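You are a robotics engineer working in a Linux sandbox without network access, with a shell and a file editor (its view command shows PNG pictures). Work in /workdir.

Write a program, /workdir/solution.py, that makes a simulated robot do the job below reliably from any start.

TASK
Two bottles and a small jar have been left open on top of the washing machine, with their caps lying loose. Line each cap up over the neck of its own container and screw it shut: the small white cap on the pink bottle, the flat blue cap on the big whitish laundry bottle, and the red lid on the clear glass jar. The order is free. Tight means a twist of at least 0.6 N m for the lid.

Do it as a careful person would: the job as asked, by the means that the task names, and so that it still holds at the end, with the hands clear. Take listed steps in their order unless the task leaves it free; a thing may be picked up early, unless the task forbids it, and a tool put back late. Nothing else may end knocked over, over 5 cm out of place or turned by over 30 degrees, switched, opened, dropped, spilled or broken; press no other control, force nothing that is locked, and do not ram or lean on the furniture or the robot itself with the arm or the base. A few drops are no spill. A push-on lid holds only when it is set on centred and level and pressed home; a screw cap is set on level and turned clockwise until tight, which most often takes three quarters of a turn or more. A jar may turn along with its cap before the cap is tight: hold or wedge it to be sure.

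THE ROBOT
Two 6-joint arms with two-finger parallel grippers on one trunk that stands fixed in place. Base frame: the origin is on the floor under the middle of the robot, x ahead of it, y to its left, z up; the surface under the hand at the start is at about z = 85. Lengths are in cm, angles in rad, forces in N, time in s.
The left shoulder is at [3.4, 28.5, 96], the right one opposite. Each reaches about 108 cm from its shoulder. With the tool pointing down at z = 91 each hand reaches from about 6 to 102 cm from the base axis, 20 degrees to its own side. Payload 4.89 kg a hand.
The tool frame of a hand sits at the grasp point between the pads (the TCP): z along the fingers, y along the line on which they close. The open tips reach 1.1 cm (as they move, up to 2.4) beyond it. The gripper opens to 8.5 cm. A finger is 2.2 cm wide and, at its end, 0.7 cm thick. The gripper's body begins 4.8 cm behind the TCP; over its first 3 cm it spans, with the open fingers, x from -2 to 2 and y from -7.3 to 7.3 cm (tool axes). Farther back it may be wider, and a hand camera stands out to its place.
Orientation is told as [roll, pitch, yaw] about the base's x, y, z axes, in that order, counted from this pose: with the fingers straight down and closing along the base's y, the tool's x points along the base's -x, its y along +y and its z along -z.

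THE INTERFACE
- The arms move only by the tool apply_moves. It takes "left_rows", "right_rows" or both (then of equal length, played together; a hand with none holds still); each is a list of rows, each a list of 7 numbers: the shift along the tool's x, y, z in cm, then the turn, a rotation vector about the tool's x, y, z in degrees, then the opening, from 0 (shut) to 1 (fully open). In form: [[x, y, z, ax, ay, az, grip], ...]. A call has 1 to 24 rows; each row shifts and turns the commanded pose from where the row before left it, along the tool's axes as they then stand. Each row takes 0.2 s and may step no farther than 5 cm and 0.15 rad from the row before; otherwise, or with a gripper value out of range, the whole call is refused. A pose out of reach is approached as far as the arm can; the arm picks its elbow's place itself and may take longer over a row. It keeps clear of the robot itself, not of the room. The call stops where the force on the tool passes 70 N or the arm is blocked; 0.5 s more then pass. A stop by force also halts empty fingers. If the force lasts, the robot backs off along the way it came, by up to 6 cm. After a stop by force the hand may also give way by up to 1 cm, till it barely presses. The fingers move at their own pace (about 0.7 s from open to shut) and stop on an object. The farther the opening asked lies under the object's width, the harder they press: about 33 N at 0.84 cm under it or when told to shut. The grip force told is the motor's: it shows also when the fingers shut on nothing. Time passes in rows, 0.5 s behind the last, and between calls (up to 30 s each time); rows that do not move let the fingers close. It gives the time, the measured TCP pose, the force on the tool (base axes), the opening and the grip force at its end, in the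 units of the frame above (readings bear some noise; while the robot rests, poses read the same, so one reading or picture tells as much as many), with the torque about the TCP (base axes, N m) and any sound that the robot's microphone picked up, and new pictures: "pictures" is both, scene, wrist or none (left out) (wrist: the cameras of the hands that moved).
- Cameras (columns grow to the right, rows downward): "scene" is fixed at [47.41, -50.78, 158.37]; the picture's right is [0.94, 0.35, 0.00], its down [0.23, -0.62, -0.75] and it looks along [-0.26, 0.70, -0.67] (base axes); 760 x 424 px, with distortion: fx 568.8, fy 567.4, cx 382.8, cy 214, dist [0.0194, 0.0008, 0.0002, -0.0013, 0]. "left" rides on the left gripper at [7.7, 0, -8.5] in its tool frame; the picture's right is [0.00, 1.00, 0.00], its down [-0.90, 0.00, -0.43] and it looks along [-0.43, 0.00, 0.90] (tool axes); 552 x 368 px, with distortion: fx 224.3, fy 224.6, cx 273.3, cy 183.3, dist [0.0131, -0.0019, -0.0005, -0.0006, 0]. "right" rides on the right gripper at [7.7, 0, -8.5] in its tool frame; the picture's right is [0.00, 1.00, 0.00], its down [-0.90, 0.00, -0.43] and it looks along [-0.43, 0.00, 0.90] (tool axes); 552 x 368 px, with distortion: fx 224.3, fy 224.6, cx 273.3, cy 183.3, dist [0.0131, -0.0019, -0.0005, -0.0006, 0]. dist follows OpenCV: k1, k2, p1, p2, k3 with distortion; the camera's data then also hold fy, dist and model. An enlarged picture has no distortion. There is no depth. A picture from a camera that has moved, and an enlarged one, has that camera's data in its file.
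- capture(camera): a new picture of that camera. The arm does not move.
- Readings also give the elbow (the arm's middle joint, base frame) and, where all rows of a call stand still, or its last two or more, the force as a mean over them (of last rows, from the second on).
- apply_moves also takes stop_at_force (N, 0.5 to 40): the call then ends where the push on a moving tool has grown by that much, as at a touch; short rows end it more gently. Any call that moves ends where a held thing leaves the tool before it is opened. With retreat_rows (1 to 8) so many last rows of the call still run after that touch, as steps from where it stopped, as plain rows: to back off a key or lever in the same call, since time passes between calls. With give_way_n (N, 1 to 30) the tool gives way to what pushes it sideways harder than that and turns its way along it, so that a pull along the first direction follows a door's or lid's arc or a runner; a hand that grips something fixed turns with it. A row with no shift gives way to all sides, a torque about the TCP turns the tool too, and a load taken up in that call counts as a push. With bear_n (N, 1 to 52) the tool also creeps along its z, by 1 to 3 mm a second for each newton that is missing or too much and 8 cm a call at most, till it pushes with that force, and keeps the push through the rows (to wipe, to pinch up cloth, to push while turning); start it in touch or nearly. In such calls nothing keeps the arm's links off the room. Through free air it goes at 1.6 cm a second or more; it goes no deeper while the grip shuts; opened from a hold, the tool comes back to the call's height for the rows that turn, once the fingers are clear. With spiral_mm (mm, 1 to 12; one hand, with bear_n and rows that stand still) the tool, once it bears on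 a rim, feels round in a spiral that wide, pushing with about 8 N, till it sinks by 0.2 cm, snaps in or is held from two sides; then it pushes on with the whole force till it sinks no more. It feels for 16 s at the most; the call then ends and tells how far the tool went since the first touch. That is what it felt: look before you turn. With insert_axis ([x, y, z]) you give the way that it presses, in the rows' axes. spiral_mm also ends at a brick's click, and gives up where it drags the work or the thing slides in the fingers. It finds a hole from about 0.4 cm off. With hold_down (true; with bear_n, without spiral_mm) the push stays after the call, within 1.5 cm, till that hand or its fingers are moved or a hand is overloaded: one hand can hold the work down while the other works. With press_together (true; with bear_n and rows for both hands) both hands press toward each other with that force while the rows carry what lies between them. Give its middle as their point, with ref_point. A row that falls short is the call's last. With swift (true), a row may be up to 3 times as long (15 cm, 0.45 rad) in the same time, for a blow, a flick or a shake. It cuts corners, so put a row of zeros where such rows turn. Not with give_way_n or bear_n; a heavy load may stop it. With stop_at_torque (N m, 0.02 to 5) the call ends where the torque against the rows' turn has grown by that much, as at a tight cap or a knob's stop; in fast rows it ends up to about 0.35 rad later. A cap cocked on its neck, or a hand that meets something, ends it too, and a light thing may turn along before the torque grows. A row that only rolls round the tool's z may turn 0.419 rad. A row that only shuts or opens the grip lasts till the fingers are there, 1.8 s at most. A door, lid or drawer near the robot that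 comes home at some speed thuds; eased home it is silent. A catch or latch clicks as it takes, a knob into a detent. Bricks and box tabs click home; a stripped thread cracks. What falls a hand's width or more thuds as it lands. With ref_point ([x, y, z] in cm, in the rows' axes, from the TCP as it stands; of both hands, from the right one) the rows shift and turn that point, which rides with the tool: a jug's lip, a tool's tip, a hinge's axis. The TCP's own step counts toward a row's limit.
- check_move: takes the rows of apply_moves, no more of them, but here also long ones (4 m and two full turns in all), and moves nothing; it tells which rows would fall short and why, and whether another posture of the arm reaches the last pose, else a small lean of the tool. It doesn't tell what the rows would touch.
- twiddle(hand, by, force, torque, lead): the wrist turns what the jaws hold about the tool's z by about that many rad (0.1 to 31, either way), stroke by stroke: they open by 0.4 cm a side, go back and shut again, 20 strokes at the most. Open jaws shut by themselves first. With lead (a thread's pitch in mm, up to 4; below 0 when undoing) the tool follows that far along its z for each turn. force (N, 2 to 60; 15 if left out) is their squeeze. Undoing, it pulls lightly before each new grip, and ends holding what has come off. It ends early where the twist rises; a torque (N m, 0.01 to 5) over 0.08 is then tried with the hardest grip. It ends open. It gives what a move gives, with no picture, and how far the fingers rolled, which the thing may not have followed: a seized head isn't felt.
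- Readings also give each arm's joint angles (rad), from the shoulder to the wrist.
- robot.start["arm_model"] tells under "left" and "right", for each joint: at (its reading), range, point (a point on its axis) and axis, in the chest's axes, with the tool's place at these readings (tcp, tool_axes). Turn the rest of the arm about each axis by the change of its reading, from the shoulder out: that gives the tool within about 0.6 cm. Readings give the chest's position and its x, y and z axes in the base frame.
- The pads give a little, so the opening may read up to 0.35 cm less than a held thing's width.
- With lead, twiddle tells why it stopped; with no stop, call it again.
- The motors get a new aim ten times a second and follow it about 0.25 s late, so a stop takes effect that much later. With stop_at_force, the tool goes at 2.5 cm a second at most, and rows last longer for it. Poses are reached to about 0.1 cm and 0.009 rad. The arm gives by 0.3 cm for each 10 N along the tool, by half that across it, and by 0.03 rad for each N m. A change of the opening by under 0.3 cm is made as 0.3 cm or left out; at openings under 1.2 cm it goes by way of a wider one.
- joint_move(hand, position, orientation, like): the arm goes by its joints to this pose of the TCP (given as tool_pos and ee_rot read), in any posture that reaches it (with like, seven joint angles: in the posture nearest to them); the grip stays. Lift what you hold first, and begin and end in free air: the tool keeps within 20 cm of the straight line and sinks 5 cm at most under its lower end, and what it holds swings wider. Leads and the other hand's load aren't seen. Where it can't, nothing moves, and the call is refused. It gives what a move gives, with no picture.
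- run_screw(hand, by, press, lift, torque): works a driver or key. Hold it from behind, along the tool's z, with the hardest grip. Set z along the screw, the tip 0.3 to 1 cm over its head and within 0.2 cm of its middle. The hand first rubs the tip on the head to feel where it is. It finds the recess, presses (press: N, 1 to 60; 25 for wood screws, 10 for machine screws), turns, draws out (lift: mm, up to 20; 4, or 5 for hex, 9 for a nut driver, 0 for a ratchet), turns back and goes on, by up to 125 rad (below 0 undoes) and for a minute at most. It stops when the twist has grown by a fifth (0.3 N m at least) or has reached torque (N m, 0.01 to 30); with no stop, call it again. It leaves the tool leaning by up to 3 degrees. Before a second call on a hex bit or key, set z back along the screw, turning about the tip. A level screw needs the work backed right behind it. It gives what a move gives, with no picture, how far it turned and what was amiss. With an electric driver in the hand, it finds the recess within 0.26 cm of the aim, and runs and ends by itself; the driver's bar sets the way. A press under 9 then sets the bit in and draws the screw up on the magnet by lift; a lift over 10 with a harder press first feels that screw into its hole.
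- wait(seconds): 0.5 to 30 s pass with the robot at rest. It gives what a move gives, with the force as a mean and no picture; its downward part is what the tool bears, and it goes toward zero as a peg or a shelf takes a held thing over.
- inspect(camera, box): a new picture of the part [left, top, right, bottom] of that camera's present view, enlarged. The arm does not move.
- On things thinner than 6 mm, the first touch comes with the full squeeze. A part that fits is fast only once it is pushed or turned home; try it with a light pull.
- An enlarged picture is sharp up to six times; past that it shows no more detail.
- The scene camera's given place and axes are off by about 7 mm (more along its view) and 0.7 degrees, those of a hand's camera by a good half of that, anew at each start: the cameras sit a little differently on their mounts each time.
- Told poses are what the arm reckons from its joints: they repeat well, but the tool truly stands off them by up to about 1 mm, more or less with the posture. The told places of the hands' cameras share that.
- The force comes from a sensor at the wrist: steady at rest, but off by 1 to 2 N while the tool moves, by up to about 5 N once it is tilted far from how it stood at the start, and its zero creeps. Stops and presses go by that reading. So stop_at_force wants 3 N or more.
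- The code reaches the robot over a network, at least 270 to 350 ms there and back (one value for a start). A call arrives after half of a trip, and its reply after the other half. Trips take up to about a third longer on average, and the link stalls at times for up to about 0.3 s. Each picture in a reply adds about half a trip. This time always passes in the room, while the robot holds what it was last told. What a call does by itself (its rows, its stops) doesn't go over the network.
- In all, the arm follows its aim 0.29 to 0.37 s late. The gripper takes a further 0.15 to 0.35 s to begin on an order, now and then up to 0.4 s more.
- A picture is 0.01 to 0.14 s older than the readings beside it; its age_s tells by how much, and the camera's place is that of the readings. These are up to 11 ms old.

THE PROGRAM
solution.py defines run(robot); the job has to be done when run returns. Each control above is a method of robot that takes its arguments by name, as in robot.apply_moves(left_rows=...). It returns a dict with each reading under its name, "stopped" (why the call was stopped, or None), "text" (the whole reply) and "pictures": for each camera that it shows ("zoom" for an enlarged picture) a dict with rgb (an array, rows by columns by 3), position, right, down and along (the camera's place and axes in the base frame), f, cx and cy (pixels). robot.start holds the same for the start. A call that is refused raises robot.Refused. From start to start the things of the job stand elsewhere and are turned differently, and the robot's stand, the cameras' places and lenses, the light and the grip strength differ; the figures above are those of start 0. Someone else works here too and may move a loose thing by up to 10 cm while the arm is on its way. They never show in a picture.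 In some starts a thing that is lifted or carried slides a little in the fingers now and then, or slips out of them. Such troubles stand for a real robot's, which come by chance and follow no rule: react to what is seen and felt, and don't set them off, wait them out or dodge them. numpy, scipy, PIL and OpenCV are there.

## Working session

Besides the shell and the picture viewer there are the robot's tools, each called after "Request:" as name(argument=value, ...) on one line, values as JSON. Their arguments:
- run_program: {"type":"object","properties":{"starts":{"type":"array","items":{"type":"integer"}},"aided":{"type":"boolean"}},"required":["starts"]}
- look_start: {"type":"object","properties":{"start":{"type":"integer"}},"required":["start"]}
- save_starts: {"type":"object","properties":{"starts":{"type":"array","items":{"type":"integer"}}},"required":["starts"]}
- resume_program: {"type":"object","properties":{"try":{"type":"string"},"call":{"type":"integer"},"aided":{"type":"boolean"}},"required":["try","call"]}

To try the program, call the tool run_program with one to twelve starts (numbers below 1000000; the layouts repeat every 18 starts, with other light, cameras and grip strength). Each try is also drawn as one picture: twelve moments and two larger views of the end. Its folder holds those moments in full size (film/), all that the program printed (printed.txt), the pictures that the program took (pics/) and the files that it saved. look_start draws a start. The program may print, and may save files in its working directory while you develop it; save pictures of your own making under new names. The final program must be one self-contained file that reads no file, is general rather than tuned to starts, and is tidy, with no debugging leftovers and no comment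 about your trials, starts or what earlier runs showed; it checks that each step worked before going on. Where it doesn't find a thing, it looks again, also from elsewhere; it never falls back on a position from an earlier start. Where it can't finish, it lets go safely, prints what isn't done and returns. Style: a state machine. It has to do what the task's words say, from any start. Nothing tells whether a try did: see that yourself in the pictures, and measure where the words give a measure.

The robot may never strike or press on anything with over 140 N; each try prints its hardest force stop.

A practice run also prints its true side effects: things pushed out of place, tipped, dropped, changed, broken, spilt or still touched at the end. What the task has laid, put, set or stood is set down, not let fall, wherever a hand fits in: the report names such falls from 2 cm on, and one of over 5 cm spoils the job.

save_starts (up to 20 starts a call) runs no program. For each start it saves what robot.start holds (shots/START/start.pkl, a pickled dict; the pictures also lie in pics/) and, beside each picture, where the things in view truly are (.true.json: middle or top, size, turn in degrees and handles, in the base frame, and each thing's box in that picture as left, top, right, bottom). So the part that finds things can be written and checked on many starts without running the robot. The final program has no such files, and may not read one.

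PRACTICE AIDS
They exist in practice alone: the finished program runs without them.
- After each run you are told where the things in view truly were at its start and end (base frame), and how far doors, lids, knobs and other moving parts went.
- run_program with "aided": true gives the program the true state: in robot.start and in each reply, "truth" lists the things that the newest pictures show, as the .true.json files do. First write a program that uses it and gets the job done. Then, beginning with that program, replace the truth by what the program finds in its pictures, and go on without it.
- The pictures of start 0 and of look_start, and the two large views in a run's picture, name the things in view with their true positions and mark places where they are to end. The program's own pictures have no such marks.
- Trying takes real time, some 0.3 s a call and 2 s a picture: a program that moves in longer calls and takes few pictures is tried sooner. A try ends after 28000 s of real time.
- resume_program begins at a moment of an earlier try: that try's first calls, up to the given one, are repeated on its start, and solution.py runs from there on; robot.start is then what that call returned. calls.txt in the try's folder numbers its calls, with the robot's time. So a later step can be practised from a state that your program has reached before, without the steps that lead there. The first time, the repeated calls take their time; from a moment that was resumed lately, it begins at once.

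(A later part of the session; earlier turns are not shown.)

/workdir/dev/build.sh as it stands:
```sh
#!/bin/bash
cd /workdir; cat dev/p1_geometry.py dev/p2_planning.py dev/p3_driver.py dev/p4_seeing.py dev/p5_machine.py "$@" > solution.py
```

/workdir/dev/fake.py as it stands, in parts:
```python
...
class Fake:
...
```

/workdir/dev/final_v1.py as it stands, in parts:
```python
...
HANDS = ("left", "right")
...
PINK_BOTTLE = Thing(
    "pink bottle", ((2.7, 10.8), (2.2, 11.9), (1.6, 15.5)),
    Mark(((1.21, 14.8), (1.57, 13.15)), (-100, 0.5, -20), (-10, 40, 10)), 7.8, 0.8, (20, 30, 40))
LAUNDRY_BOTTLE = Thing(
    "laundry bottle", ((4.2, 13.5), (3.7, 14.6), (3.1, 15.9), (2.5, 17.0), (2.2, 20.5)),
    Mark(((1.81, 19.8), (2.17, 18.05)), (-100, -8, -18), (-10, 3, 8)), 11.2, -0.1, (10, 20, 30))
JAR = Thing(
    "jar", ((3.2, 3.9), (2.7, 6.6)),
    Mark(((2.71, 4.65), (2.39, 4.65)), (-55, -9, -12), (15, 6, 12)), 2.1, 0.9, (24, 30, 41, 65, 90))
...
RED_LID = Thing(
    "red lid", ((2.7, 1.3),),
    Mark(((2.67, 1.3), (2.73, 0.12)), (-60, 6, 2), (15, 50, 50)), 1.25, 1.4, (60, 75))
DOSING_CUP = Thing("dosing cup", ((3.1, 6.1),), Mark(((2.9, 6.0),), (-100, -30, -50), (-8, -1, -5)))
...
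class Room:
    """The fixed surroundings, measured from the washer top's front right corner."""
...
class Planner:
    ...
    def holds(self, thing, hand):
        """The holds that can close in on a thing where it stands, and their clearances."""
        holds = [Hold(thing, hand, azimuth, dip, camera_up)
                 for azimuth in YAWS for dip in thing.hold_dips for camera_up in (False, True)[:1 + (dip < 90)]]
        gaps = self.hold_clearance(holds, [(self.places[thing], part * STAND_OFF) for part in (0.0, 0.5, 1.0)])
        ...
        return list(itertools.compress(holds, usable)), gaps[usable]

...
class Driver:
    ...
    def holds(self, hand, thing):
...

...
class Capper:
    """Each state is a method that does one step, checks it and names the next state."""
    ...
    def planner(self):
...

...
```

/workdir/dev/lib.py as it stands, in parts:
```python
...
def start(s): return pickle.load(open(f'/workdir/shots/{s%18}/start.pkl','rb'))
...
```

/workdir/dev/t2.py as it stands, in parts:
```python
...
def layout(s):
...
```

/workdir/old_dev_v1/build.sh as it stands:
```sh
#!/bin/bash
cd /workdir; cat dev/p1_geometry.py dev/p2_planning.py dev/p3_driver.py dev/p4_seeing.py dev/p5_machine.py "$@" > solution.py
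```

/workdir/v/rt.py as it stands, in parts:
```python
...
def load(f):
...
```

```bash
cd /workdir; cat > dev/j2.py <<'E'
import sys
argv=sys.argv[1:]; sys.argv=['x']
exec(open('dev/fake.py').read().split("if __name__=='__main__'")[0])
st=pickle.load(open(f'shots/8/start.pkl','rb')); P,c=layout(8)
F=Fake(st,P,c); C=Capper(F); C.room=Room(c)
for jar in ((65,-1.1),(65.3,-1.1),(65.3,-1.4),(64.8,-0.8)):
  for extra in ({},{LAUNDRY_BOTTLE:(37.6,0.1),PINK_BOTTLE:(46,14)},{LAUNDRY_BOTTLE:(40.4,-0.7),PINK_BOTTLE:(46,14)},{LAUNDRY_BOTTLE:(43,-2),PINK_BOTTLE:(46,14)}):
    C.places={t:np.array(v,float) for t,v in {JAR:jar,DOSING_CUP:(70,-13),RED_LID:(41.6,-15),**extra}.items()}
    pl=C.planner()
    print(jar,list(extra.values()),[[f"{h[0]}{o.azimuth:.0f}/{o.dip}{'u'*o.camera_up}:{g:.1f}" for o,g in zip(*pl.holds(JAR,h))] for h in HANDS])
E
python dev/j2.py; cp dev/final_v1.py /tmp/f.py; dev/build.sh dev/log.py
```

```text
(65, -1.1) [] [['l-112/41:1.6', 'l-112/41u:1.6', 'l-105/24u:3.0', 'l-105/30u:3.6', 'l-105/41:4.7', 'l-105/41u:4.7', 'l-105/65:1.9', 'l-105/65u:1.9', 'l-98/24u:2.7', 'l-98/30u:3.3', 'l-98/41:4.5', 'l-98/41u:4.5', 'l-98/65:2.8', 'l-98/65u:2.8', 'l-90/24u:2.6', 'l-90/30u:3.2', 'l-90/41:4.4', 'l-90/41u:4.4', 'l-90/65:3.8', 'l-90/65u:3.8', 'l-82/30u:3.3', 'l-82/41:4.5', 'l-82/41u:4.5', 'l-82/65:3.8', 'l-82/65u:3.8', 'l-75/30u:3.7', 'l-75/41:4.7', 'l-75/41u:4.7', 'l-75/65:3.8', 'l-75/65u:3.8', 'l-68/30u:4.3', 'l-68/41:5.2', 'l-68/41u:5.2', 'l-68/65:3.8', 'l-68/65u:3.8', 'l-60/41:5.8', 'l-60/41u:5.8', 'l-60/65:4.1', 'l-60/65u:4.1', 'l-52/41:6.6', 'l-52/41u:6.6', 'l-52/65:4.6', 'l-52/65u:4.6', 'l-45/41:7.6', 'l-45/41u:7.6', 'l-45/65:5.4', 'l-45/65u:5.4', 'l-38/41:7.5', 'l-38/41u:7.5', 'l-38/65:6.1', 'l-38/65u:6.1', 'l-30/41:6.9', 'l-30/65:6.7', 'l-22/41:6.4', 'l-22/65:6.2',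 'l-15/41:5.9', 'l-15/65:5.6', 'l-15/65u:5.6', 'l-8/41:5.4', 'l-8/41u:5.4', 'l-8/65:5.1', 'l-8/65u:5.1', 'l0/41:5.0', 'l0/41u:5.0', 'l0/65:4.4', 'l0/65u:4.4', 'l8/41:4.6', 'l8/41u:4.6', 'l8/65:3.6', 'l8/65u:3.6', 'l15/41:3.9', 'l15/41u:3.9', 'l15/65:3.0', 'l15/65u:3.0', 'l22/41:3.1', 'l22/41u:3.1', 'l22/65:2.5', 'l22/65u:2.5', 'l30/41:2.4', 'l30/41u:2.4', 'l30/65:2.2', 'l30/65u:2.2', 'l38/41:1.8', 'l38/41u:1.8', 'l38/65:1.9', 'l38/65u:1.9', 'l45/41:1.3', 'l45/41u:1.3', 'l45/65:1.8', 'l45/65u:1.8', 'l52/65:2.0', 'l52/65u:2.0', 'l60/65:2.3', 'l60/65u:2.3', 'l68/65:2.2', 'l68/65u:2.2', 'l75/65:1.3', 'l75/65u:1.3'], ['r-82/41:6.2', 'r-75/41:6.6', 'r-75/65:1.4', 'r-75/65u:1.4', 'r-68/41:7.9', 'r-68/65:2.4', 'r-68/65u:2.4', 'r-60/41:9.3', 'r-60/41u:9.3', 'r-60/65:3.4', 'r-60/65u:3.4', 'r-52/41:8.7', 'r-52/41u:8.7', 'r-52/65:4.4', 'r-52/65u:4.4', 'r-45/41:8.1', 'r-45/41u:8.1', 'r-45/65:5.4', 'r-45/65u:5.4', 'r-38/41:7.5', 'r-38/41u:7.5', 'r-38/65:6.1', 'r-38/65u:6.1', 'r-30/41:6.9', 'r-30/41u:6.9', 'r-30/65:6.7', 'r-30/65u:6.7', 'r-22/41:6.4', 'r-22/41u:6.4', 'r-22/65:6.2', 'r-22/65u:6.2', 'r-15/41:5.4', 'r-15/41u:5.4', 'r-15/65:5.6', 'r-15/65u:5.6', 'r-8/41:4.3', 'r-8/41u:4.3', 'r-8/65:5.1', 'r-8/65u:5.1', 'r0/41:3.7', 'r0/41u:3.7', 'r0/65:4.4', 'r0/65u:4.4', 'r8/41:3.6', 'r8/41u:3.6', 'r8/65:3.6', 'r8/65u:3.6', 'r15/41:3.9', 'r15/65:3.0', 'r22/41:3.1', 'r22/65:2.5', 'r30/41:2.4', 'r30/65:2.2', 'r38/41:1.8', 'r38/41u:1.8', 'r38/65:1.9', 'r38/65u:1.9', 'r45/41:1.3', 'r45/41u:1.3', 'r45/65:1.8', 'r45/65u:1.8', 'r52/65:2.0', 'r52/65u:2.0', 'r60/65:2.3', 'r60/65u:2.3', 'r68/65:2.7', 'r68/65u:2.7', 'r75/65:3.4', 'r75/65u:3.4', 'r82/65:2.0', 'r82/65u:3.5', 'r90/65u:2.9', 'r98/65u:2.6', 'r105/65u:1.8']]
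(65, -1.1) [(37.6, 0.1), (46, 14)] [['l-112/41:1.6', 'l-112/41u:1.6', 'l-105/24u:3.0', 'l-105/30u:3.6', 'l-105/41:4.7', 'l-105/41u:4.7', 'l-105/65:1.9', 'l-105/65u:1.9', 'l-98/24u:2.7', 'l-98/30u:3.3', 'l-98/41:4.5', 'l-98/41u:4.5', 'l-98/65:2.8', 'l-98/65u:2.8', 'l-90/24u:2.6', 'l-90/30u:3.2', 'l-90/41:3.5', 'l-90/41u:3.5', 'l-90/65:3.8', 'l-90/65u:3.8', 'l-82/30u:2.5', 'l-82/41:1.9', 'l-82/41u:1.9', 'l-82/65:3.8', 'l-82/65u:3.8', 'l-75/30u:1.2', 'l-75/65:3.0', 'l-75/65u:3.0', 'l-68/65:2.0', 'l-68/65u:2.0', 'l-60/65:1.3', 'l-60/65u:1.3', 'l-30/65:1.2', 'l-22/65:1.4', 'l-15/65:1.1', 'l-15/65u:1.1', 'l0/65:1.0', 'l0/65u:1.0', 'l8/65:1.3', 'l8/65u:1.3', 'l15/65:1.1', 'l15/65u:1.1', 'l22/65:1.4', 'l22/65u:1.4', 'l30/65:2.0', 'l30/65u:2.0', 'l38/65:1.9', 'l38/65u:1.9', 'l45/41:1.1', 'l45/41u:1.1', 'l45/65:1.8', 'l45/65u:1.8', 'l52/65:2.0', 'l52/65u:2.0', 'l60/65:2.3', 'l60/65u:2.3', 'l68/65:2.2', 'l68/65u:2.2', 'l75/65:1.3', 'l75/65u:1.3'], ['r-82/41:6.2', 'r-75/41:4.8', 'r-75/65:1.4', 'r-75/65u:1.4', 'r-68/41:2.8', 'r-68/65:2.4', 'r-68/65u:2.4', 'r-60/41:1.3', 'r-60/41u:1.3', 'r-60/65:3.4', 'r-60/65u:3.4', 'r-52/65:4.4', 'r-52/65u:4.4', 'r-45/65:3.8', 'r-45/65u:3.8', 'r-38/65:2.8', 'r-38/65u:2.8', 'r-30/65:2.1', 'r-30/65u:2.1', 'r-22/65:1.8', 'r-22/65u:1.8', 'r-15/65:1.8', 'r-15/65u:1.8', 'r-8/65:2.2', 'r-8/65u:2.2', 'r0/65:2.7', 'r0/65u:2.7', 'r8/65:3.6', 'r8/65u:3.6', 'r15/41:1.0', 'r15/65:3.0', 'r22/41:3.1', 'r22/65:2.5', 'r30/41:2.4', 'r30/65:2.2', 'r38/41:1.8', 'r38/41u:1.8', 'r38/65:1.9', 'r38/65u:1.9', 'r45/41:1.3', 'r45/41u:1.3', 'r45/65:1.8', 'r45/65u:1.8', 'r52/65:2.0', 'r52/65u:2.0', 'r60/65:2.3', 'r60/65u:2.3', 'r68/65:2.7', 'r68/65u:2.7', 'r75/65:3.4', 'r75/65u:3.4', 'r82/65:2.0', 'r82/65u:3.5', 'r90/65u:2.9', 'r98/65u:2.6', 'r105/65u:1.8']]
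(65, -1.1) [(40.4, -0.7), (46, 14)] [['l-112/41:1.6', 'l-112/41u:1.6', 'l-105/24u:3.0', 'l-105/30u:3.6', 'l-105/41:4.7', 'l-105/41u:4.7', 'l-105/65:1.9', 'l-105/65u:1.9', 'l-98/24u:2.7', 'l-98/30u:3.3', 'l-98/41:4.5', 'l-98/41u:4.5', 'l-98/65:2.8', 'l-98/65u:2.8', 'l-90/24u:2.6', 'l-90/30u:3.2', 'l-90/41:3.5', 'l-90/41u:3.5', 'l-90/65:3.8', 'l-90/65u:3.8', 'l-82/30u:2.5', 'l-82/41:1.9', 'l-82/41u:1.9', 'l-82/65:3.8', 'l-82/65u:3.8', 'l-75/30u:1.2', 'l-75/65:3.0', 'l-75/65u:3.0', 'l-68/65:2.0', 'l-68/65u:2.0', 'l-60/65:1.3', 'l-60/65u:1.3', 'l-30/65:1.2', 'l-22/65:1.4', 'l-15/65:1.1', 'l-15/65u:1.1', 'l45/65:1.6', 'l45/65u:1.6', 'l52/65:2.0', 'l52/65u:2.0', 'l60/65:2.3', 'l60/65u:2.3', 'l68/65:2.2', 'l68/65u:2.2', 'l75/65:1.3', 'l75/65u:1.3'], ['r-82/41:5.0', 'r-75/41:4.8', 'r-75/65:1.4', 'r-75/65u:1.4', 'r-68/41:2.8', 'r-68/65:2.4', 'r-68/65u:2.4', 'r-60/41:1.3', 'r-60/41u:1.3', 'r-60/65:3.4', 'r-60/65u:3.4', 'r-52/65:2.7', 'r-52/65u:2.7', 'r-45/65:1.4', 'r-45/65u:1.4', 'r8/65:1.4', 'r8/65u:1.4', 'r15/65:2.5', 'r22/41:1.4', 'r22/65:2.5', 'r30/41:2.4', 'r30/65:2.2', 'r38/41:1.8', 'r38/41u:1.8', 'r38/65:1.9', 'r38/65u:1.9', 'r45/41:1.3', 'r45/41u:1.3', 'r45/65:1.8', 'r45/65u:1.8', 'r52/65:2.0', 'r52/65u:2.0', 'r60/65:2.3', 'r60/65u:2.3', 'r68/65:2.7', 'r68/65u:2.7', 'r75/65:3.4', 'r75/65u:3.4', 'r82/65:2.0', 'r82/65u:3.5', 'r90/65u:2.9', 'r98/65u:2.6', 'r105/65u:1.8']]
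(65, -1.1) [(43, -2), (46, 14)] [['l-112/41:1.6', 'l-112/41u:1.6', 'l-105/24u:3.0', 'l-105/30u:3.6', 'l-105/41:4.7', 'l-105/41u:4.7', 'l-105/65:1.9', 'l-105/65u:1.9', 'l-98/24u:2.7', 'l-98/30u:3.3', 'l-98/41:4.5', 'l-98/41u:4.5', 'l-98/65:2.8', 'l-98/65u:2.8', 'l-90/24u:2.6', 'l-90/30u:3.2', 'l-90/41:3.5', 'l-90/41u:3.5', 'l-90/65:3.8', 'l-90/65u:3.8', 'l-82/30u:2.5', 'l-82/41:1.9', 'l-82/41u:1.9', 'l-82/65:3.8', 'l-82/65u:3.8', 'l-75/30u:1.2', 'l-75/65:3.0', 'l-75/65u:3.0', 'l-68/65:2.0', 'l-68/65u:2.0', 'l-60/65:1.3', 'l-60/65u:1.3', 'l-30/65:1.2', 'l-22/65:1.4', 'l-15/65:1.1', 'l-15/65u:1.1', 'l60/65:2.3', 'l60/65u:2.3', 'l68/65:2.2', 'l68/65u:2.2', 'l75/65:1.3', 'l75/65u:1.3'], ['r-82/41:3.8', 'r-75/41:3.3', 'r-75/65:1.4', 'r-75/65u:1.4', 'r-68/41:2.2', 'r-68/65:2.4', 'r-68/65u:2.4', 'r-60/65:2.6', 'r-60/65u:2.6', 'r-52/65:1.1', 'r-52/65u:1.1', 'r22/65:1.3', 'r30/41:1.6', 'r30/65:2.2', 'r38/41:1.8', 'r38/41u:1.8', 'r38/65:1.9', 'r38/65u:1.9', 'r45/41:1.3', 'r45/41u:1.3', 'r45/65:1.8', 'r45/65u:1.8', 'r52/65:2.0', 'r52/65u:2.0', 'r60/65:2.3', 'r60/65u:2.3', 'r68/65:2.7', 'r68/65u:2.7', 'r75/65:3.4', 'r75/65u:3.4', 'r82/65:2.0', 'r82/65u:3.5', 'r90/65u:2.9', 'r98/65u:2.6', 'r105/65u:1.8']]
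(65.3, -1.1) [] [['l-112/41:1.3', 'l-112/41u:1.3', 'l-105/24u:3.0', 'l-105/30u:3.5', 'l-105/41:4.4', 'l-105/41u:4.4', 'l-105/65:1.7', 'l-105/65u:1.7', 'l-98/24u:2.7', 'l-98/30u:3.3', 'l-98/41:4.5', 'l-98/41u:4.5', 'l-98/65:2.7', 'l-98/65u:2.7', 'l-90/24u:2.6', 'l-90/30u:3.2', 'l-90/41:4.4', 'l-90/41u:4.4', 'l-90/65:3.8', 'l-90/65u:3.8', 'l-82/30u:3.3', 'l-82/41:4.5', 'l-82/41u:4.5', 'l-82/65:3.8', 'l-82/65u:3.8', 'l-75/30u:3.7', 'l-75/41:4.8', 'l-75/41u:4.8', 'l-75/65:3.8', 'l-75/65u:3.8', 'l-68/30u:4.3', 'l-68/41:5.2', 'l-68/41u:5.2', 'l-68/65:3.8', 'l-68/65u:3.8', 'l-60/41:5.8', 'l-60/41u:5.8', 'l-60/65:4.0', 'l-60/65u:4.0', 'l-52/41:6.6', 'l-52/41u:6.6', 'l-52/65:4.5', 'l-52/65u:4.5', 'l-45/41:7.6', 'l-45/41u:7.6', 'l-45/65:5.2', 'l-45/65u:5.2', 'l-38/41:7.3', 'l-38/41u:7.3', 'l-38/65:5.9', 'l-38/65u:5.9', 'l-30/41:6.7', 'l-30/65:6.5', 'l-22/41:6.2', 'l-22/65:6.0', 'l-15/41:5.7', 'l-15/65:5.4', 'l-15/65u:5.4', 'l-8/41:5.3', 'l-8/41u:5.3', 'l-8/65:4.9', 'l-8/65u:4.9', 'l0/41:4.8', 'l0/41u:4.8', 'l0/65:4.2', 'l0/65u:4.2', 'l8/41:4.4', 'l8/41u:4.4', 'l8/65:3.4', 'l8/65u:3.4', 'l15/41:3.7', 'l15/41u:3.7', 'l15/65:2.8', 'l15/65u:2.8', 'l22/41:2.8', 'l22/41u:2.8', 'l22/65:2.3', 'l22/65u:2.3', 'l30/41:2.2', 'l30/41u:2.2', 'l30/65:2.0', 'l30/65u:2.0', 'l38/41:1.7', 'l38/41u:1.7', 'l38/65:1.7', 'l38/65u:1.7', 'l45/41:1.1', 'l45/41u:1.1', 'l45/65:1.7', 'l45/65u:1.7', 'l52/65:1.9', 'l52/65u:1.9', 'l60/65:2.2', 'l60/65u:2.2', 'l68/65:2.1', 'l68/65u:2.1', 'l75/65:1.2', 'l75/65u:1.2'], ['r-82/41:6.2', 'r-75/41:6.6', 'r-75/65:1.3', 'r-75/65u:1.3', 'r-68/41:7.9', 'r-68/65:2.3', 'r-68/65u:2.3', 'r-60/41:9.1', 'r-60/41u:9.1', 'r-60/65:3.3', 'r-60/65u:3.3', 'r-52/41:8.5', 'r-52/41u:8.5', 'r-52/65:4.4', 'r-52/65u:4.4', 'r-45/41:7.9', 'r-45/41u:7.9', 'r-45/65:5.2', 'r-45/65u:5.2', 'r-38/41:7.3',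 'r-38/41u:7.3', 'r-38/65:5.9', 'r-38/65u:5.9', 'r-30/41:6.7', 'r-30/41u:6.7', 'r-30/65:6.5', 'r-30/65u:6.5', 'r-22/41:6.2', 'r-22/41u:6.2', 'r-22/65:6.0', 'r-22/65u:6.0', 'r-15/41:5.5', 'r-15/41u:5.5', 'r-15/65:5.4', 'r-15/65u:5.4', 'r-8/41:4.4', 'r-8/41u:4.4', 'r-8/65:4.9', 'r-8/65u:4.9', 'r0/41:3.8', 'r0/41u:3.8', 'r0/65:4.2', 'r0/65u:4.2', 'r8/41:3.7', 'r8/41u:3.7', 'r8/65:3.4', 'r8/65u:3.4', 'r15/41:3.7', 'r15/65:2.8', 'r22/41:2.8', 'r22/65:2.3', 'r30/41:2.2', 'r30/65:2.0', 'r38/41:1.7', 'r38/41u:1.7', 'r38/65:1.7', 'r38/65u:1.7', 'r45/41:1.1', 'r45/41u:1.1', 'r45/65:1.7', 'r45/65u:1.7', 'r52/65:1.9', 'r52/65u:1.9', 'r60/65:2.2', 'r60/65u:2.2', 'r68/65:2.7', 'r68/65u:2.7', 'r75/65:3.1', 'r75/65u:3.4', 'r82/65:1.7', 'r82/65u:3.3', 'r90/65u:2.8', 'r98/65u:2.5', 'r105/65u:1.8']]
(65.3, -1.1) [(37.6, 0.1), (46, 14)] [['l-112/41:1.3', 'l-112/41u:1.3', 'l-105/24u:3.0', 'l-105/30u:3.5', 'l-105/41:4.4', 'l-105/41u:4.4', 'l-105/65:1.7', 'l-105/65u:1.7', 'l-98/24u:2.7', 'l-98/30u:3.3', 'l-98/41:4.5', 'l-98/41u:4.5', 'l-98/65:2.7', 'l-98/65u:2.7', 'l-90/24u:2.6', 'l-90/30u:3.2', 'l-90/41:3.7', 'l-90/41u:3.7', 'l-90/65:3.8', 'l-90/65u:3.8', 'l-82/30u:2.7', 'l-82/41:2.1', 'l-82/41u:2.1', 'l-82/65:3.8', 'l-82/65u:3.8', 'l-75/30u:1.3', 'l-75/65:3.1', 'l-75/65u:3.1', 'l-68/65:2.2', 'l-68/65u:2.2', 'l-60/65:1.4', 'l-60/65u:1.4', 'l-30/65:1.2', 'l-22/65:1.5', 'l-15/65:1.3', 'l-15/65u:1.3', 'l-8/65:1.1', 'l-8/65u:1.1', 'l0/65:1.2', 'l0/65u:1.2', 'l8/65:1.5', 'l8/65u:1.5', 'l15/65:1.4', 'l15/65u:1.4', 'l22/65:1.7', 'l22/65u:1.7', 'l30/65:2.0', 'l30/65u:2.0', 'l38/65:1.7', 'l38/65u:1.7', 'l45/41:1.1', 'l45/41u:1.1', 'l45/65:1.7', 'l45/65u:1.7', 'l52/65:1.9', 'l52/65u:1.9', 'l60/65:2.2', 'l60/65u:2.2', 'l68/65:2.1', 'l68/65u:2.1', 'l75/65:1.2', 'l75/65u:1.2'], ['r-82/41:6.2', 'r-75/41:4.9',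 'r-75/65:1.3', 'r-75/65u:1.3', 'r-68/41:2.9', 'r-68/65:2.3', 'r-68/65u:2.3', 'r-60/41:1.4', 'r-60/41u:1.4', 'r-60/65:3.3', 'r-60/65u:3.3', 'r-52/65:4.4', 'r-52/65u:4.4', 'r-45/65:4.1', 'r-45/65u:4.1', 'r-38/65:3.1', 'r-38/65u:3.1', 'r-30/65:2.4', 'r-30/65u:2.4', 'r-22/65:2.0', 'r-22/65u:2.0', 'r-15/65:2.1', 'r-15/65u:2.1', 'r-8/65:2.3', 'r-8/65u:2.3', 'r0/65:2.9', 'r0/65u:2.9', 'r8/65:3.4', 'r8/65u:3.4', 'r15/41:1.1', 'r15/65:2.8', 'r22/41:2.8', 'r22/65:2.3', 'r30/41:2.2', 'r30/65:2.0', 'r38/41:1.7', 'r38/41u:1.7', 'r38/65:1.7', 'r38/65u:1.7', 'r45/41:1.1', 'r45/41u:1.1', 'r45/65:1.7', 'r45/65u:1.7', 'r52/65:1.9', 'r52/65u:1.9', 'r60/65:2.2', 'r60/65u:2.2', 'r68/65:2.7', 'r68/65u:2.7', 'r75/65:3.1', 'r75/65u:3.4', 'r82/65:1.7', 'r82/65u:3.3', 'r90/65u:2.8', 'r98/65u:2.5', 'r105/65u:1.8']]
(65.3, -1.1) [(40.4, -0.7), (46, 14)] [['l-112/41:1.3', 'l-112/41u:1.3', 'l-105/24u:3.0', 'l-105/30u:3.5', 'l-105/41:4.4', 'l-105/41u:4.4', 'l-105/65:1.7', 'l-105/65u:1.7', 'l-98/24u:2.7', 'l-98/30u:3.3', 'l-98/41:4.5', 'l-98/41u:4.5', 'l-98/65:2.7', 'l-98/65u:2.7', 'l-90/24u:2.6', 'l-90/30u:3.2', 'l-90/41:3.7', 'l-90/41u:3.7', 'l-90/65:3.8', 'l-90/65u:3.8', 'l-82/30u:2.7', 'l-82/41:2.1', 'l-82/41u:2.1', 'l-82/65:3.8', 'l-82/65u:3.8', 'l-75/30u:1.3', 'l-75/65:3.1', 'l-75/65u:3.1', 'l-68/65:2.2', 'l-68/65u:2.2', 'l-60/65:1.4', 'l-60/65u:1.4', 'l-30/65:1.2', 'l-22/65:1.5', 'l-15/65:1.3', 'l-15/65u:1.3', 'l-8/65:1.1', 'l-8/65u:1.1', 'l45/65:1.7', 'l45/65u:1.7', 'l52/65:1.9', 'l52/65u:1.9', 'l60/65:2.2', 'l60/65u:2.2', 'l68/65:2.1', 'l68/65u:2.1', 'l75/65:1.2', 'l75/65u:1.2'], ['r-82/41:5.0', 'r-75/41:4.9', 'r-75/65:1.3', 'r-75/65u:1.3', 'r-68/41:2.9', 'r-68/65:2.3', 'r-68/65u:2.3', 'r-60/41:1.4', 'r-60/41u:1.4', 'r-60/65:3.3', 'r-60/65u:3.3', 'r-52/65:3.0', 'r-52/65u:3.0', 'r-45/65:1.6',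 'r-45/65u:1.6', 'r8/65:1.5', 'r8/65u:1.5', 'r15/65:2.6', 'r22/41:1.5', 'r22/65:2.3', 'r30/41:2.2', 'r30/65:2.0', 'r38/41:1.7', 'r38/41u:1.7', 'r38/65:1.7', 'r38/65u:1.7', 'r45/41:1.1', 'r45/41u:1.1', 'r45/65:1.7', 'r45/65u:1.7', 'r52/65:1.9', 'r52/65u:1.9', 'r60/65:2.2', 'r60/65u:2.2', 'r68/65:2.7', 'r68/65u:2.7', 'r75/65:3.1', 'r75/65u:3.4', 'r82/65:1.7', 'r82/65u:3.3', 'r90/65u:2.8', 'r98/65u:2.5', 'r105/65u:1.8']]
(65.3, -1.1) [(43, -2), (46, 14)] [['l-112/41:1.3', 'l-112/41u:1.3', 'l-105/24u:3.0', 'l-105/30u:3.5', 'l-105/41:4.4', 'l-105/41u:4.4', 'l-105/65:1.7', 'l-105/65u:1.7', 'l-98/24u:2.7', 'l-98/30u:3.3', 'l-98/41:4.5', 'l-98/41u:4.5', 'l-98/65:2.7', 'l-98/65u:2.7', 'l-90/24u:2.6', 'l-90/30u:3.2', 'l-90/41:3.7', 'l-90/41u:3.7', 'l-90/65:3.8', 'l-90/65u:3.8', 'l-82/30u:2.7', 'l-82/41:2.1', 'l-82/41u:2.1', 'l-82/65:3.8', 'l-82/65u:3.8', 'l-75/30u:1.3', 'l-75/65:3.1', 'l-75/65u:3.1', 'l-68/65:2.2', 'l-68/65u:2.2', 'l-60/65:1.4', 'l-60/65u:1.4', 'l-30/65:1.2', 'l-22/65:1.5', 'l-15/65:1.3', 'l-15/65u:1.3', 'l-8/65:1.0', 'l-8/65u:1.0', 'l52/65:1.1', 'l52/65u:1.1', 'l60/65:2.2', 'l60/65u:2.2', 'l68/65:2.1', 'l68/65u:2.1', 'l75/65:1.2', 'l75/65u:1.2'], ['r-82/41:3.6', 'r-75/41:3.4', 'r-75/65:1.3', 'r-75/65u:1.3', 'r-68/41:2.3', 'r-68/65:2.3', 'r-68/65u:2.3', 'r-60/65:2.8', 'r-60/65u:2.8', 'r-52/65:1.3', 'r-52/65u:1.3', 'r22/65:1.4', 'r30/41:1.7', 'r30/65:2.0', 'r38/41:1.7', 'r38/41u:1.7', 'r38/65:1.7', 'r38/65u:1.7', 'r45/41:1.1', 'r45/41u:1.1', 'r45/65:1.7', 'r45/65u:1.7', 'r52/65:1.9', 'r52/65u:1.9', 'r60/65:2.2', 'r60/65u:2.2', 'r68/65:2.7', 'r68/65u:2.7', 'r75/65:3.1', 'r75/65u:3.4', 'r82/65:1.7', 'r82/65u:3.3', 'r90/65u:2.8', 'r98/65u:2.5', 'r105/65u:1.8']]
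(65.3, -1.4) [] [['l-112/41:1.3', 'l-112/41u:1.3', 'l-105/24u:3.1', 'l-105/30u:3.4', 'l-105/41:4.4', 'l-105/41u:4.4', 'l-105/65:1.7', 'l-105/65u:1.7', 'l-98/24u:2.8', 'l-98/30u:3.4', 'l-98/41:4.6', 'l-98/41u:4.6', 'l-98/65:2.7', 'l-98/65u:2.7', 'l-90/24u:2.7', 'l-90/30u:3.3', 'l-90/41:4.5', 'l-90/41u:4.5', 'l-90/65:3.7', 'l-90/65u:3.7', 'l-82/30u:3.4', 'l-82/41:4.6', 'l-82/41u:4.6', 'l-82/65:3.8', 'l-82/65u:3.8', 'l-75/30u:3.8', 'l-75/41:4.9', 'l-75/41u:4.9', 'l-75/65:3.8', 'l-75/65u:3.8', 'l-68/30u:4.4', 'l-68/41:5.3', 'l-68/41u:5.3', 'l-68/65:3.8', 'l-68/65u:3.8', 'l-60/41:5.9', 'l-60/41u:5.9', 'l-60/65:4.0', 'l-60/65u:4.0', 'l-52/41:6.8', 'l-52/41u:6.8', 'l-52/65:4.5', 'l-52/65u:4.5', 'l-45/41:7.7', 'l-45/41u:7.7', 'l-45/65:5.2', 'l-45/65u:5.2', 'l-38/41:7.1', 'l-38/41u:7.1', 'l-38/65:5.9', 'l-38/65u:5.9', 'l-30/41:6.5', 'l-30/65:6.3', 'l-22/41:6.0', 'l-22/65:5.7', 'l-15/41:5.5', 'l-15/65:5.2', 'l-15/65u:5.2', 'l-8/41:5.0', 'l-8/41u:5.0', 'l-8/65:4.7', 'l-8/65u:4.7', 'l0/41:4.6', 'l0/41u:4.6', 'l0/65:4.0', 'l0/65u:4.0', 'l8/41:4.2', 'l8/41u:4.2', 'l8/65:3.2', 'l8/65u:3.2', 'l15/41:3.5', 'l15/41u:3.5', 'l15/65:2.6', 'l15/65u:2.6', 'l22/41:2.7', 'l22/41u:2.7', 'l22/65:2.1', 'l22/65u:2.1', 'l30/41:1.9', 'l30/41u:1.9', 'l30/65:1.8', 'l30/65u:1.8', 'l38/41:1.4', 'l38/41u:1.4', 'l38/65:1.5', 'l38/65u:1.5', 'l45/65:1.4', 'l45/65u:1.4', 'l52/65:1.6', 'l52/65u:1.6', 'l60/65:2.0', 'l60/65u:2.0', 'l68/65:2.1', 'l68/65u:2.1', 'l75/65:1.2', 'l75/65u:1.2'], ['r-82/41:6.2', 'r-75/41:6.6', 'r-75/65:1.3', 'r-75/65u:1.3', 'r-68/41:7.9', 'r-68/65:2.3', 'r-68/65u:2.3', 'r-60/41:8.9', 'r-60/41u:8.9', 'r-60/65:3.4', 'r-60/65u:3.4', 'r-52/41:8.3', 'r-52/41u:8.3', 'r-52/65:4.4', 'r-52/65u:4.4', 'r-45/41:7.7', 'r-45/41u:7.7', 'r-45/65:5.2', 'r-45/65u:5.2', 'r-38/41:7.1', 'r-38/41u:7.1', 'r-38/65:5.9',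 'r-38/65u:5.9', 'r-30/41:6.5', 'r-30/41u:6.5', 'r-30/65:6.3', 'r-30/65u:6.3', 'r-22/41:6.0', 'r-22/41u:6.0', 'r-22/65:5.7', 'r-22/65u:5.7', 'r-15/41:5.4', 'r-15/41u:5.4', 'r-15/65:5.2', 'r-15/65u:5.2', 'r-8/41:4.4', 'r-8/41u:4.4', 'r-8/65:4.7', 'r-8/65u:4.7', 'r0/41:3.8', 'r0/41u:3.8', 'r0/65:4.0', 'r0/65u:4.0', 'r8/41:3.7', 'r8/41u:3.7', 'r8/65:3.2', 'r8/65u:3.2', 'r15/41:3.5', 'r15/65:2.6', 'r22/41:2.7', 'r22/65:2.1', 'r30/41:1.9', 'r30/65:1.8', 'r38/41:1.4', 'r38/41u:1.4', 'r38/65:1.5', 'r38/65u:1.5', 'r45/65:1.4', 'r45/65u:1.4', 'r52/65:1.6', 'r52/65u:1.6', 'r60/65:2.0', 'r60/65u:2.0', 'r68/65:2.5', 'r68/65u:2.5', 'r75/65:3.1', 'r75/65u:3.2', 'r82/65:1.8', 'r82/65u:3.2', 'r90/65u:2.7', 'r98/65u:2.4', 'r105/65u:1.7']]
(65.3, -1.4) [(37.6, 0.1), (46, 14)] [['l-112/41:1.3', 'l-112/41u:1.3', 'l-105/24u:3.1', 'l-105/30u:3.4', 'l-105/41:4.4', 'l-105/41u:4.4', 'l-105/65:1.7', 'l-105/65u:1.7', 'l-98/24u:2.8', 'l-98/30u:3.4', 'l-98/41:4.6', 'l-98/41u:4.6', 'l-98/65:2.7', 'l-98/65u:2.7', 'l-90/24u:2.7', 'l-90/30u:3.3', 'l-90/41:3.6', 'l-90/41u:3.6', 'l-90/65:3.7', 'l-90/65u:3.7', 'l-82/30u:2.5', 'l-82/41:1.9', 'l-82/41u:1.9', 'l-82/65:3.8', 'l-82/65u:3.8', 'l-75/30u:1.1', 'l-75/65:3.2', 'l-75/65u:3.2', 'l-68/65:2.2', 'l-68/65u:2.2', 'l-60/65:1.5', 'l-60/65u:1.5', 'l-30/65:1.4', 'l-22/65:1.6', 'l-15/65:1.3', 'l-15/65u:1.3', 'l-8/65:1.1', 'l-8/65u:1.1', 'l0/65:1.3', 'l0/65u:1.3', 'l8/65:1.5', 'l8/65u:1.5', 'l15/65:1.4', 'l15/65u:1.4', 'l22/65:1.7', 'l22/65u:1.7', 'l30/65:1.8', 'l30/65u:1.8', 'l38/65:1.5', 'l38/65u:1.5', 'l45/65:1.4', 'l45/65u:1.4', 'l52/65:1.6', 'l52/65u:1.6', 'l60/65:2.0', 'l60/65u:2.0', 'l68/65:2.1', 'l68/65u:2.1', 'l75/65:1.2', 'l75/65u:1.2'], ['r-82/41:6.2', 'r-75/41:4.9', 'r-75/65:1.3', 'r-75/65u:1.3', 'r-68/41:3.0', 'r-68/65:2.3', 'r-68/65u:2.3', 'r-60/41:1.5',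 'r-60/41u:1.5', 'r-60/65:3.4', 'r-60/65u:3.4', 'r-52/65:4.4', 'r-52/65u:4.4', 'r-45/65:4.1', 'r-45/65u:4.1', 'r-38/65:3.1', 'r-38/65u:3.1', 'r-30/65:2.4', 'r-30/65u:2.4', 'r-22/65:2.1', 'r-22/65u:2.1', 'r-15/65:2.2', 'r-15/65u:2.2', 'r-8/65:2.5', 'r-8/65u:2.5', 'r0/65:3.0', 'r0/65u:3.0', 'r8/65:3.2', 'r8/65u:3.2', 'r15/41:1.4', 'r15/65:2.6', 'r22/41:2.7', 'r22/65:2.1', 'r30/41:1.9', 'r30/65:1.8', 'r38/41:1.4', 'r38/41u:1.4', 'r38/65:1.5', 'r38/65u:1.5', 'r45/65:1.4', 'r45/65u:1.4', 'r52/65:1.6', 'r52/65u:1.6', 'r60/65:2.0', 'r60/65u:2.0', 'r68/65:2.5', 'r68/65u:2.5', 'r75/65:3.1', 'r75/65u:3.2', 'r82/65:1.8', 'r82/65u:3.2', 'r90/65u:2.7', 'r98/65u:2.4', 'r105/65u:1.7']]
(65.3, -1.4) [(40.4, -0.7), (46, 14)] [['l-112/41:1.3', 'l-112/41u:1.3', 'l-105/24u:3.1', 'l-105/30u:3.4', 'l-105/41:4.4', 'l-105/41u:4.4', 'l-105/65:1.7', 'l-105/65u:1.7', 'l-98/24u:2.8', 'l-98/30u:3.4', 'l-98/41:4.6', 'l-98/41u:4.6', 'l-98/65:2.7', 'l-98/65u:2.7', 'l-90/24u:2.7', 'l-90/30u:3.3', 'l-90/41:3.6', 'l-90/41u:3.6', 'l-90/65:3.7', 'l-90/65u:3.7', 'l-82/30u:2.5', 'l-82/41:1.9', 'l-82/41u:1.9', 'l-82/65:3.8', 'l-82/65u:3.8', 'l-75/30u:1.1', 'l-75/65:3.2', 'l-75/65u:3.2', 'l-68/65:2.2', 'l-68/65u:2.2', 'l-60/65:1.5', 'l-60/65u:1.5', 'l-30/65:1.4', 'l-22/65:1.6', 'l-15/65:1.3', 'l-15/65u:1.3', 'l-8/65:1.0', 'l-8/65u:1.0', 'l45/65:1.4', 'l45/65u:1.4', 'l52/65:1.6', 'l52/65u:1.6', 'l60/65:2.0', 'l60/65u:2.0', 'l68/65:2.1', 'l68/65u:2.1', 'l75/65:1.2', 'l75/65u:1.2'], ['r-82/41:5.2', 'r-75/41:4.9', 'r-75/65:1.3', 'r-75/65u:1.3', 'r-68/41:3.0', 'r-68/65:2.3', 'r-68/65u:2.3', 'r-60/41:1.5', 'r-60/41u:1.5', 'r-60/65:3.4', 'r-60/65u:3.4', 'r-52/65:2.9', 'r-52/65u:2.9', 'r-45/65:1.6', 'r-45/65u:1.6', 'r8/65:1.7', 'r8/65u:1.7', 'r15/65:2.6', 'r22/41:1.7', 'r22/65:2.1', 'r30/41:1.9', 'r30/65:1.8', 'r38/41:1.4',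 'r38/41u:1.4', 'r38/65:1.5', 'r38/65u:1.5', 'r45/65:1.4', 'r45/65u:1.4', 'r52/65:1.6', 'r52/65u:1.6', 'r60/65:2.0', 'r60/65u:2.0', 'r68/65:2.5', 'r68/65u:2.5', 'r75/65:3.1', 'r75/65u:3.2', 'r82/65:1.8', 'r82/65u:3.2', 'r90/65u:2.7', 'r98/65u:2.4', 'r105/65u:1.7']]
(65.3, -1.4) [(43, -2), (46, 14)] [['l-112/41:1.3', 'l-112/41u:1.3', 'l-105/24u:3.1', 'l-105/30u:3.4', 'l-105/41:4.4', 'l-105/41u:4.4', 'l-105/65:1.7', 'l-105/65u:1.7', 'l-98/24u:2.8', 'l-98/30u:3.4', 'l-98/41:4.6', 'l-98/41u:4.6', 'l-98/65:2.7', 'l-98/65u:2.7', 'l-90/24u:2.7', 'l-90/30u:3.3', 'l-90/41:3.6', 'l-90/41u:3.6', 'l-90/65:3.7', 'l-90/65u:3.7', 'l-82/30u:2.5', 'l-82/41:1.9', 'l-82/41u:1.9', 'l-82/65:3.8', 'l-82/65u:3.8', 'l-75/30u:1.1', 'l-75/65:3.2', 'l-75/65u:3.2', 'l-68/65:2.2', 'l-68/65u:2.2', 'l-60/65:1.5', 'l-60/65u:1.5', 'l-30/65:1.4', 'l-22/65:1.6', 'l-15/65:1.3', 'l-15/65u:1.3', 'l52/65:1.1', 'l52/65u:1.1', 'l60/65:2.0', 'l60/65u:2.0', 'l68/65:2.1', 'l68/65u:2.1', 'l75/65:1.2', 'l75/65u:1.2'], ['r-82/41:3.9', 'r-75/41:3.5', 'r-75/65:1.3', 'r-75/65u:1.3', 'r-68/41:2.4', 'r-68/65:2.3', 'r-68/65u:2.3', 'r-60/65:2.7', 'r-60/65u:2.7', 'r-52/65:1.2', 'r-52/65u:1.2', 'r22/65:1.7', 'r30/41:1.9', 'r30/65:1.8', 'r38/41:1.4', 'r38/41u:1.4', 'r38/65:1.5', 'r38/65u:1.5', 'r45/65:1.4', 'r45/65u:1.4', 'r52/65:1.6', 'r52/65u:1.6', 'r60/65:2.0', 'r60/65u:2.0', 'r68/65:2.5', 'r68/65u:2.5', 'r75/65:3.1', 'r75/65u:3.2', 'r82/65:1.8', 'r82/65u:3.2', 'r90/65u:2.7', 'r98/65u:2.4', 'r105/65u:1.7']]
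(64.8, -0.8) [] [['l-112/41:1.8', 'l-112/41u:1.8', 'l-105/24u:2.9', 'l-105/30u:3.5', 'l-105/41:4.7', 'l-105/41u:4.7', 'l-105/65:1.9', 'l-105/65u:1.9', 'l-98/24u:2.6', 'l-98/30u:3.2', 'l-98/41:4.4', 'l-98/41u:4.4', 'l-98/65:2.8', 'l-98/65u:2.8', 'l-90/24u:2.5', 'l-90/30u:3.1', 'l-90/41:4.3', 'l-90/41u:4.3', 'l-90/65:3.8', 'l-90/65u:3.8', 'l-82/30u:3.2', 'l-82/41:4.4', 'l-82/41u:4.4', 'l-82/65:3.8', 'l-82/65u:3.8', 'l-75/30u:3.5', 'l-75/41:4.6', 'l-75/41u:4.6', 'l-75/65:3.8', 'l-75/65u:3.8', 'l-68/30u:4.1', 'l-68/41:5.1', 'l-68/41u:5.1', 'l-68/65:3.8', 'l-68/65u:3.8', 'l-60/41:5.7', 'l-60/41u:5.7', 'l-60/65:4.1', 'l-60/65u:4.1', 'l-52/41:6.5', 'l-52/41u:6.5', 'l-52/65:4.7', 'l-52/65u:4.7', 'l-45/41:7.5', 'l-45/41u:7.5', 'l-45/65:5.5', 'l-45/65u:5.5', 'l-38/41:7.9', 'l-38/41u:7.9', 'l-38/65:6.2', 'l-38/65u:6.2', 'l-30/41:7.3', 'l-30/65:7.0', 'l-22/41:6.7', 'l-22/65:6.5', 'l-15/41:6.2', 'l-15/65:6.0', 'l-15/65u:6.0', 'l-8/41:5.8', 'l-8/41u:5.8', 'l-8/65:5.5', 'l-8/65u:5.5', 'l0/41:5.4', 'l0/41u:5.4', 'l0/65:4.7', 'l0/65u:4.7', 'l8/41:5.0', 'l8/41u:5.0', 'l8/65:4.0', 'l8/65u:4.0', 'l15/41:4.3', 'l15/41u:4.3', 'l15/65:3.3', 'l15/65u:3.3', 'l22/41:3.4', 'l22/41u:3.4', 'l22/65:2.9', 'l22/65u:2.9', 'l30/41:2.7', 'l30/41u:2.7', 'l30/65:2.6', 'l30/65u:2.6', 'l38/41:2.2', 'l38/41u:2.2', 'l38/65:2.2', 'l38/65u:2.2', 'l45/41:1.7', 'l45/41u:1.7', 'l45/65:2.1', 'l45/65u:2.1', 'l52/41:1.1', 'l52/41u:1.1', 'l52/65:2.3', 'l52/65u:2.3', 'l60/65:2.6', 'l60/65u:2.6', 'l68/65:2.3', 'l68/65u:2.3', 'l75/65:1.3', 'l75/65u:1.3'], ['r-82/41:6.2', 'r-75/41:6.6', 'r-75/65:1.4', 'r-75/65u:1.4', 'r-68/41:8.0', 'r-68/65:2.4', 'r-68/65u:2.4', 'r-60/41:9.7', 'r-60/65:3.4', 'r-60/65u:3.4', 'r-52/41:9.1', 'r-52/41u:9.1', 'r-52/65:4.5', 'r-52/65u:4.5', 'r-45/41:8.5', 'r-45/41u:8.5', 'r-45/65:5.5', 'r-45/65u:5.5',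 'r-38/41:7.9', 'r-38/41u:7.9', 'r-38/65:6.2', 'r-38/65u:6.2', 'r-30/41:7.3', 'r-30/41u:7.3', 'r-30/65:7.0', 'r-30/65u:7.0', 'r-22/41:6.7', 'r-22/41u:6.7', 'r-22/65:6.5', 'r-22/65u:6.5', 'r-15/41:5.5', 'r-15/41u:5.5', 'r-15/65:6.0', 'r-15/65u:6.0', 'r-8/41:4.4', 'r-8/41u:4.4', 'r-8/65:5.5', 'r-8/65u:5.5', 'r0/41:3.7', 'r0/41u:3.7', 'r0/65:4.7', 'r0/65u:4.7', 'r8/41:3.5', 'r8/41u:3.5', 'r8/65:4.0', 'r8/65u:4.0', 'r15/41:3.9', 'r15/65:3.3', 'r15/65u:3.3', 'r22/41:3.4', 'r22/65:2.9', 'r30/41:2.7', 'r30/65:2.6', 'r38/41:2.2', 'r38/41u:2.2', 'r38/65:2.2', 'r38/65u:2.2', 'r45/41:1.7', 'r45/41u:1.7', 'r45/65:2.1', 'r45/65u:2.1', 'r52/41:1.1', 'r52/41u:1.1', 'r52/65:2.3', 'r52/65u:2.3', 'r60/65:2.6', 'r60/65u:2.6', 'r68/65:3.0', 'r68/65u:3.0', 'r75/65:3.6', 'r75/65u:3.7', 'r82/65:2.2', 'r82/65u:3.7', 'r90/65u:3.2', 'r98/65u:2.8', 'r105/65u:1.9']]
(64.8, -0.8) [(37.6, 0.1), (46, 14)] [['l-112/41:1.8', 'l-112/41u:1.8', 'l-105/24u:2.9', 'l-105/30u:3.5', 'l-105/41:4.7', 'l-105/41u:4.7', 'l-105/65:1.9', 'l-105/65u:1.9', 'l-98/24u:2.6', 'l-98/30u:3.2', 'l-98/41:4.4', 'l-98/41u:4.4', 'l-98/65:2.8', 'l-98/65u:2.8', 'l-90/24u:2.5', 'l-90/30u:3.1', 'l-90/41:3.5', 'l-90/41u:3.5', 'l-90/65:3.8', 'l-90/65u:3.8', 'l-82/30u:2.6', 'l-82/41:2.0', 'l-82/41u:2.0', 'l-82/65:3.8', 'l-82/65u:3.8', 'l-75/30u:1.3', 'l-75/65:2.9', 'l-75/65u:2.9', 'l-68/65:1.9', 'l-68/65u:1.9', 'l-60/65:1.2', 'l-60/65u:1.2', 'l-30/65:1.1', 'l-22/65:1.3', 'l-15/65:1.0', 'l-15/65u:1.0', 'l8/65:1.2', 'l8/65u:1.2', 'l15/65:1.0', 'l15/65u:1.0', 'l22/65:1.2', 'l22/65u:1.2', 'l30/65:1.8', 'l30/65u:1.8', 'l38/65:2.2', 'l38/65u:2.2', 'l45/65:2.1', 'l45/65u:2.1', 'l52/41:1.1', 'l52/41u:1.1', 'l52/65:2.3', 'l52/65u:2.3', 'l60/65:2.6', 'l60/65u:2.6', 'l68/65:2.3', 'l68/65u:2.3', 'l75/65:1.3', 'l75/65u:1.3'], ['r-82/41:6.2', 'r-75/41:4.6',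 'r-75/65:1.4', 'r-75/65u:1.4', 'r-68/41:2.6', 'r-68/65:2.4', 'r-68/65u:2.4', 'r-60/41:1.2', 'r-60/65:3.4', 'r-60/65u:3.4', 'r-52/65:4.5', 'r-52/65u:4.5', 'r-45/65:3.7', 'r-45/65u:3.7', 'r-38/65:2.6', 'r-38/65u:2.6', 'r-30/65:1.9', 'r-30/65u:1.9', 'r-22/65:1.5', 'r-22/65u:1.5', 'r-15/65:1.5', 'r-15/65u:1.5', 'r-8/65:1.9', 'r-8/65u:1.9', 'r0/65:2.5', 'r0/65u:2.5', 'r8/65:3.3', 'r8/65u:3.3', 'r15/65:3.3', 'r15/65u:3.3', 'r22/41:2.9', 'r22/65:2.9', 'r30/41:2.7', 'r30/65:2.6', 'r38/41:2.2', 'r38/41u:2.2', 'r38/65:2.2', 'r38/65u:2.2', 'r45/41:1.7', 'r45/41u:1.7', 'r45/65:2.1', 'r45/65u:2.1', 'r52/41:1.1', 'r52/41u:1.1', 'r52/65:2.3', 'r52/65u:2.3', 'r60/65:2.6', 'r60/65u:2.6', 'r68/65:3.0', 'r68/65u:3.0', 'r75/65:3.6', 'r75/65u:3.7', 'r82/65:2.2', 'r82/65u:3.7', 'r90/65u:3.2', 'r98/65u:2.8', 'r105/65u:1.9']]
(64.8, -0.8) [(40.4, -0.7), (46, 14)] [['l-112/41:1.8', 'l-112/41u:1.8', 'l-105/24u:2.9', 'l-105/30u:3.5', 'l-105/41:4.7', 'l-105/41u:4.7', 'l-105/65:1.9', 'l-105/65u:1.9', 'l-98/24u:2.6', 'l-98/30u:3.2', 'l-98/41:4.4', 'l-98/41u:4.4', 'l-98/65:2.8', 'l-98/65u:2.8', 'l-90/24u:2.5', 'l-90/30u:3.1', 'l-90/41:3.5', 'l-90/41u:3.5', 'l-90/65:3.8', 'l-90/65u:3.8', 'l-82/30u:2.6', 'l-82/41:2.0', 'l-82/41u:2.0', 'l-82/65:3.8', 'l-82/65u:3.8', 'l-75/30u:1.3', 'l-75/65:2.9', 'l-75/65u:2.9', 'l-68/65:1.9', 'l-68/65u:1.9', 'l-60/65:1.2', 'l-60/65u:1.2', 'l-30/65:1.1', 'l-22/65:1.3', 'l-15/65:1.0', 'l-15/65u:1.0', 'l45/65:1.4', 'l45/65u:1.4', 'l52/41:1.1', 'l52/41u:1.1', 'l52/65:2.3', 'l52/65u:2.3', 'l60/65:2.6', 'l60/65u:2.6', 'l68/65:2.3', 'l68/65u:2.3', 'l75/65:1.3', 'l75/65u:1.3'], ['r-82/41:4.8', 'r-75/41:4.6', 'r-75/65:1.4', 'r-75/65u:1.4', 'r-68/41:2.6', 'r-68/65:2.4', 'r-68/65u:2.4', 'r-60/41:1.2', 'r-60/65:3.4', 'r-60/65u:3.4', 'r-52/65:2.6', 'r-52/65u:2.6', 'r-45/65:1.3', 'r-45/65u:1.3',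 'r8/65:1.1', 'r8/65u:1.1', 'r15/65:2.2', 'r15/65u:2.2', 'r22/41:1.1', 'r22/65:2.9', 'r30/41:2.7', 'r30/65:2.6', 'r38/41:2.2', 'r38/41u:2.2', 'r38/65:2.2', 'r38/65u:2.2', 'r45/41:1.7', 'r45/41u:1.7', 'r45/65:2.1', 'r45/65u:2.1', 'r52/41:1.1', 'r52/41u:1.1', 'r52/65:2.3', 'r52/65u:2.3', 'r60/65:2.6', 'r60/65u:2.6', 'r68/65:3.0', 'r68/65u:3.0', 'r75/65:3.6', 'r75/65u:3.7', 'r82/65:2.2', 'r82/65u:3.7', 'r90/65u:3.2', 'r98/65u:2.8', 'r105/65u:1.9']]
(64.8, -0.8) [(43, -2), (46, 14)] [['l-112/41:1.8', 'l-112/41u:1.8', 'l-105/24u:2.9', 'l-105/30u:3.5', 'l-105/41:4.7', 'l-105/41u:4.7', 'l-105/65:1.9', 'l-105/65u:1.9', 'l-98/24u:2.6', 'l-98/30u:3.2', 'l-98/41:4.4', 'l-98/41u:4.4', 'l-98/65:2.8', 'l-98/65u:2.8', 'l-90/24u:2.5', 'l-90/30u:3.1', 'l-90/41:3.5', 'l-90/41u:3.5', 'l-90/65:3.8', 'l-90/65u:3.8', 'l-82/30u:2.6', 'l-82/41:2.0', 'l-82/41u:2.0', 'l-82/65:3.8', 'l-82/65u:3.8', 'l-75/30u:1.3', 'l-75/65:2.9', 'l-75/65u:2.9', 'l-68/65:1.9', 'l-68/65u:1.9', 'l-60/65:1.2', 'l-60/65u:1.2', 'l-30/65:1.1', 'l-22/65:1.3', 'l-15/65:1.0', 'l-15/65u:1.0', 'l60/65:2.1', 'l60/65u:2.1', 'l68/65:2.3', 'l68/65u:2.3', 'l75/65:1.3', 'l75/65u:1.3'], ['r-82/41:3.6', 'r-75/41:3.1', 'r-75/65:1.4', 'r-75/65u:1.4', 'r-68/41:2.1', 'r-68/65:2.4', 'r-68/65u:2.4', 'r-60/65:2.6', 'r-60/65u:2.6', 'r-52/65:1.1', 'r-52/65u:1.1', 'r22/65:1.0', 'r30/41:1.3', 'r30/65:2.2', 'r38/41:2.1', 'r38/41u:2.1', 'r38/65:2.2', 'r38/65u:2.2', 'r45/41:1.7', 'r45/41u:1.7', 'r45/65:2.1', 'r45/65u:2.1', 'r52/41:1.1', 'r52/41u:1.1', 'r52/65:2.3', 'r52/65u:2.3', 'r60/65:2.6', 'r60/65u:2.6', 'r68/65:3.0', 'r68/65u:3.0', 'r75/65:3.6', 'r75/65u:3.7', 'r82/65:2.2', 'r82/65u:3.7', 'r90/65u:3.2', 'r98/65u:2.8', 'r105/65u:1.9']]
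```

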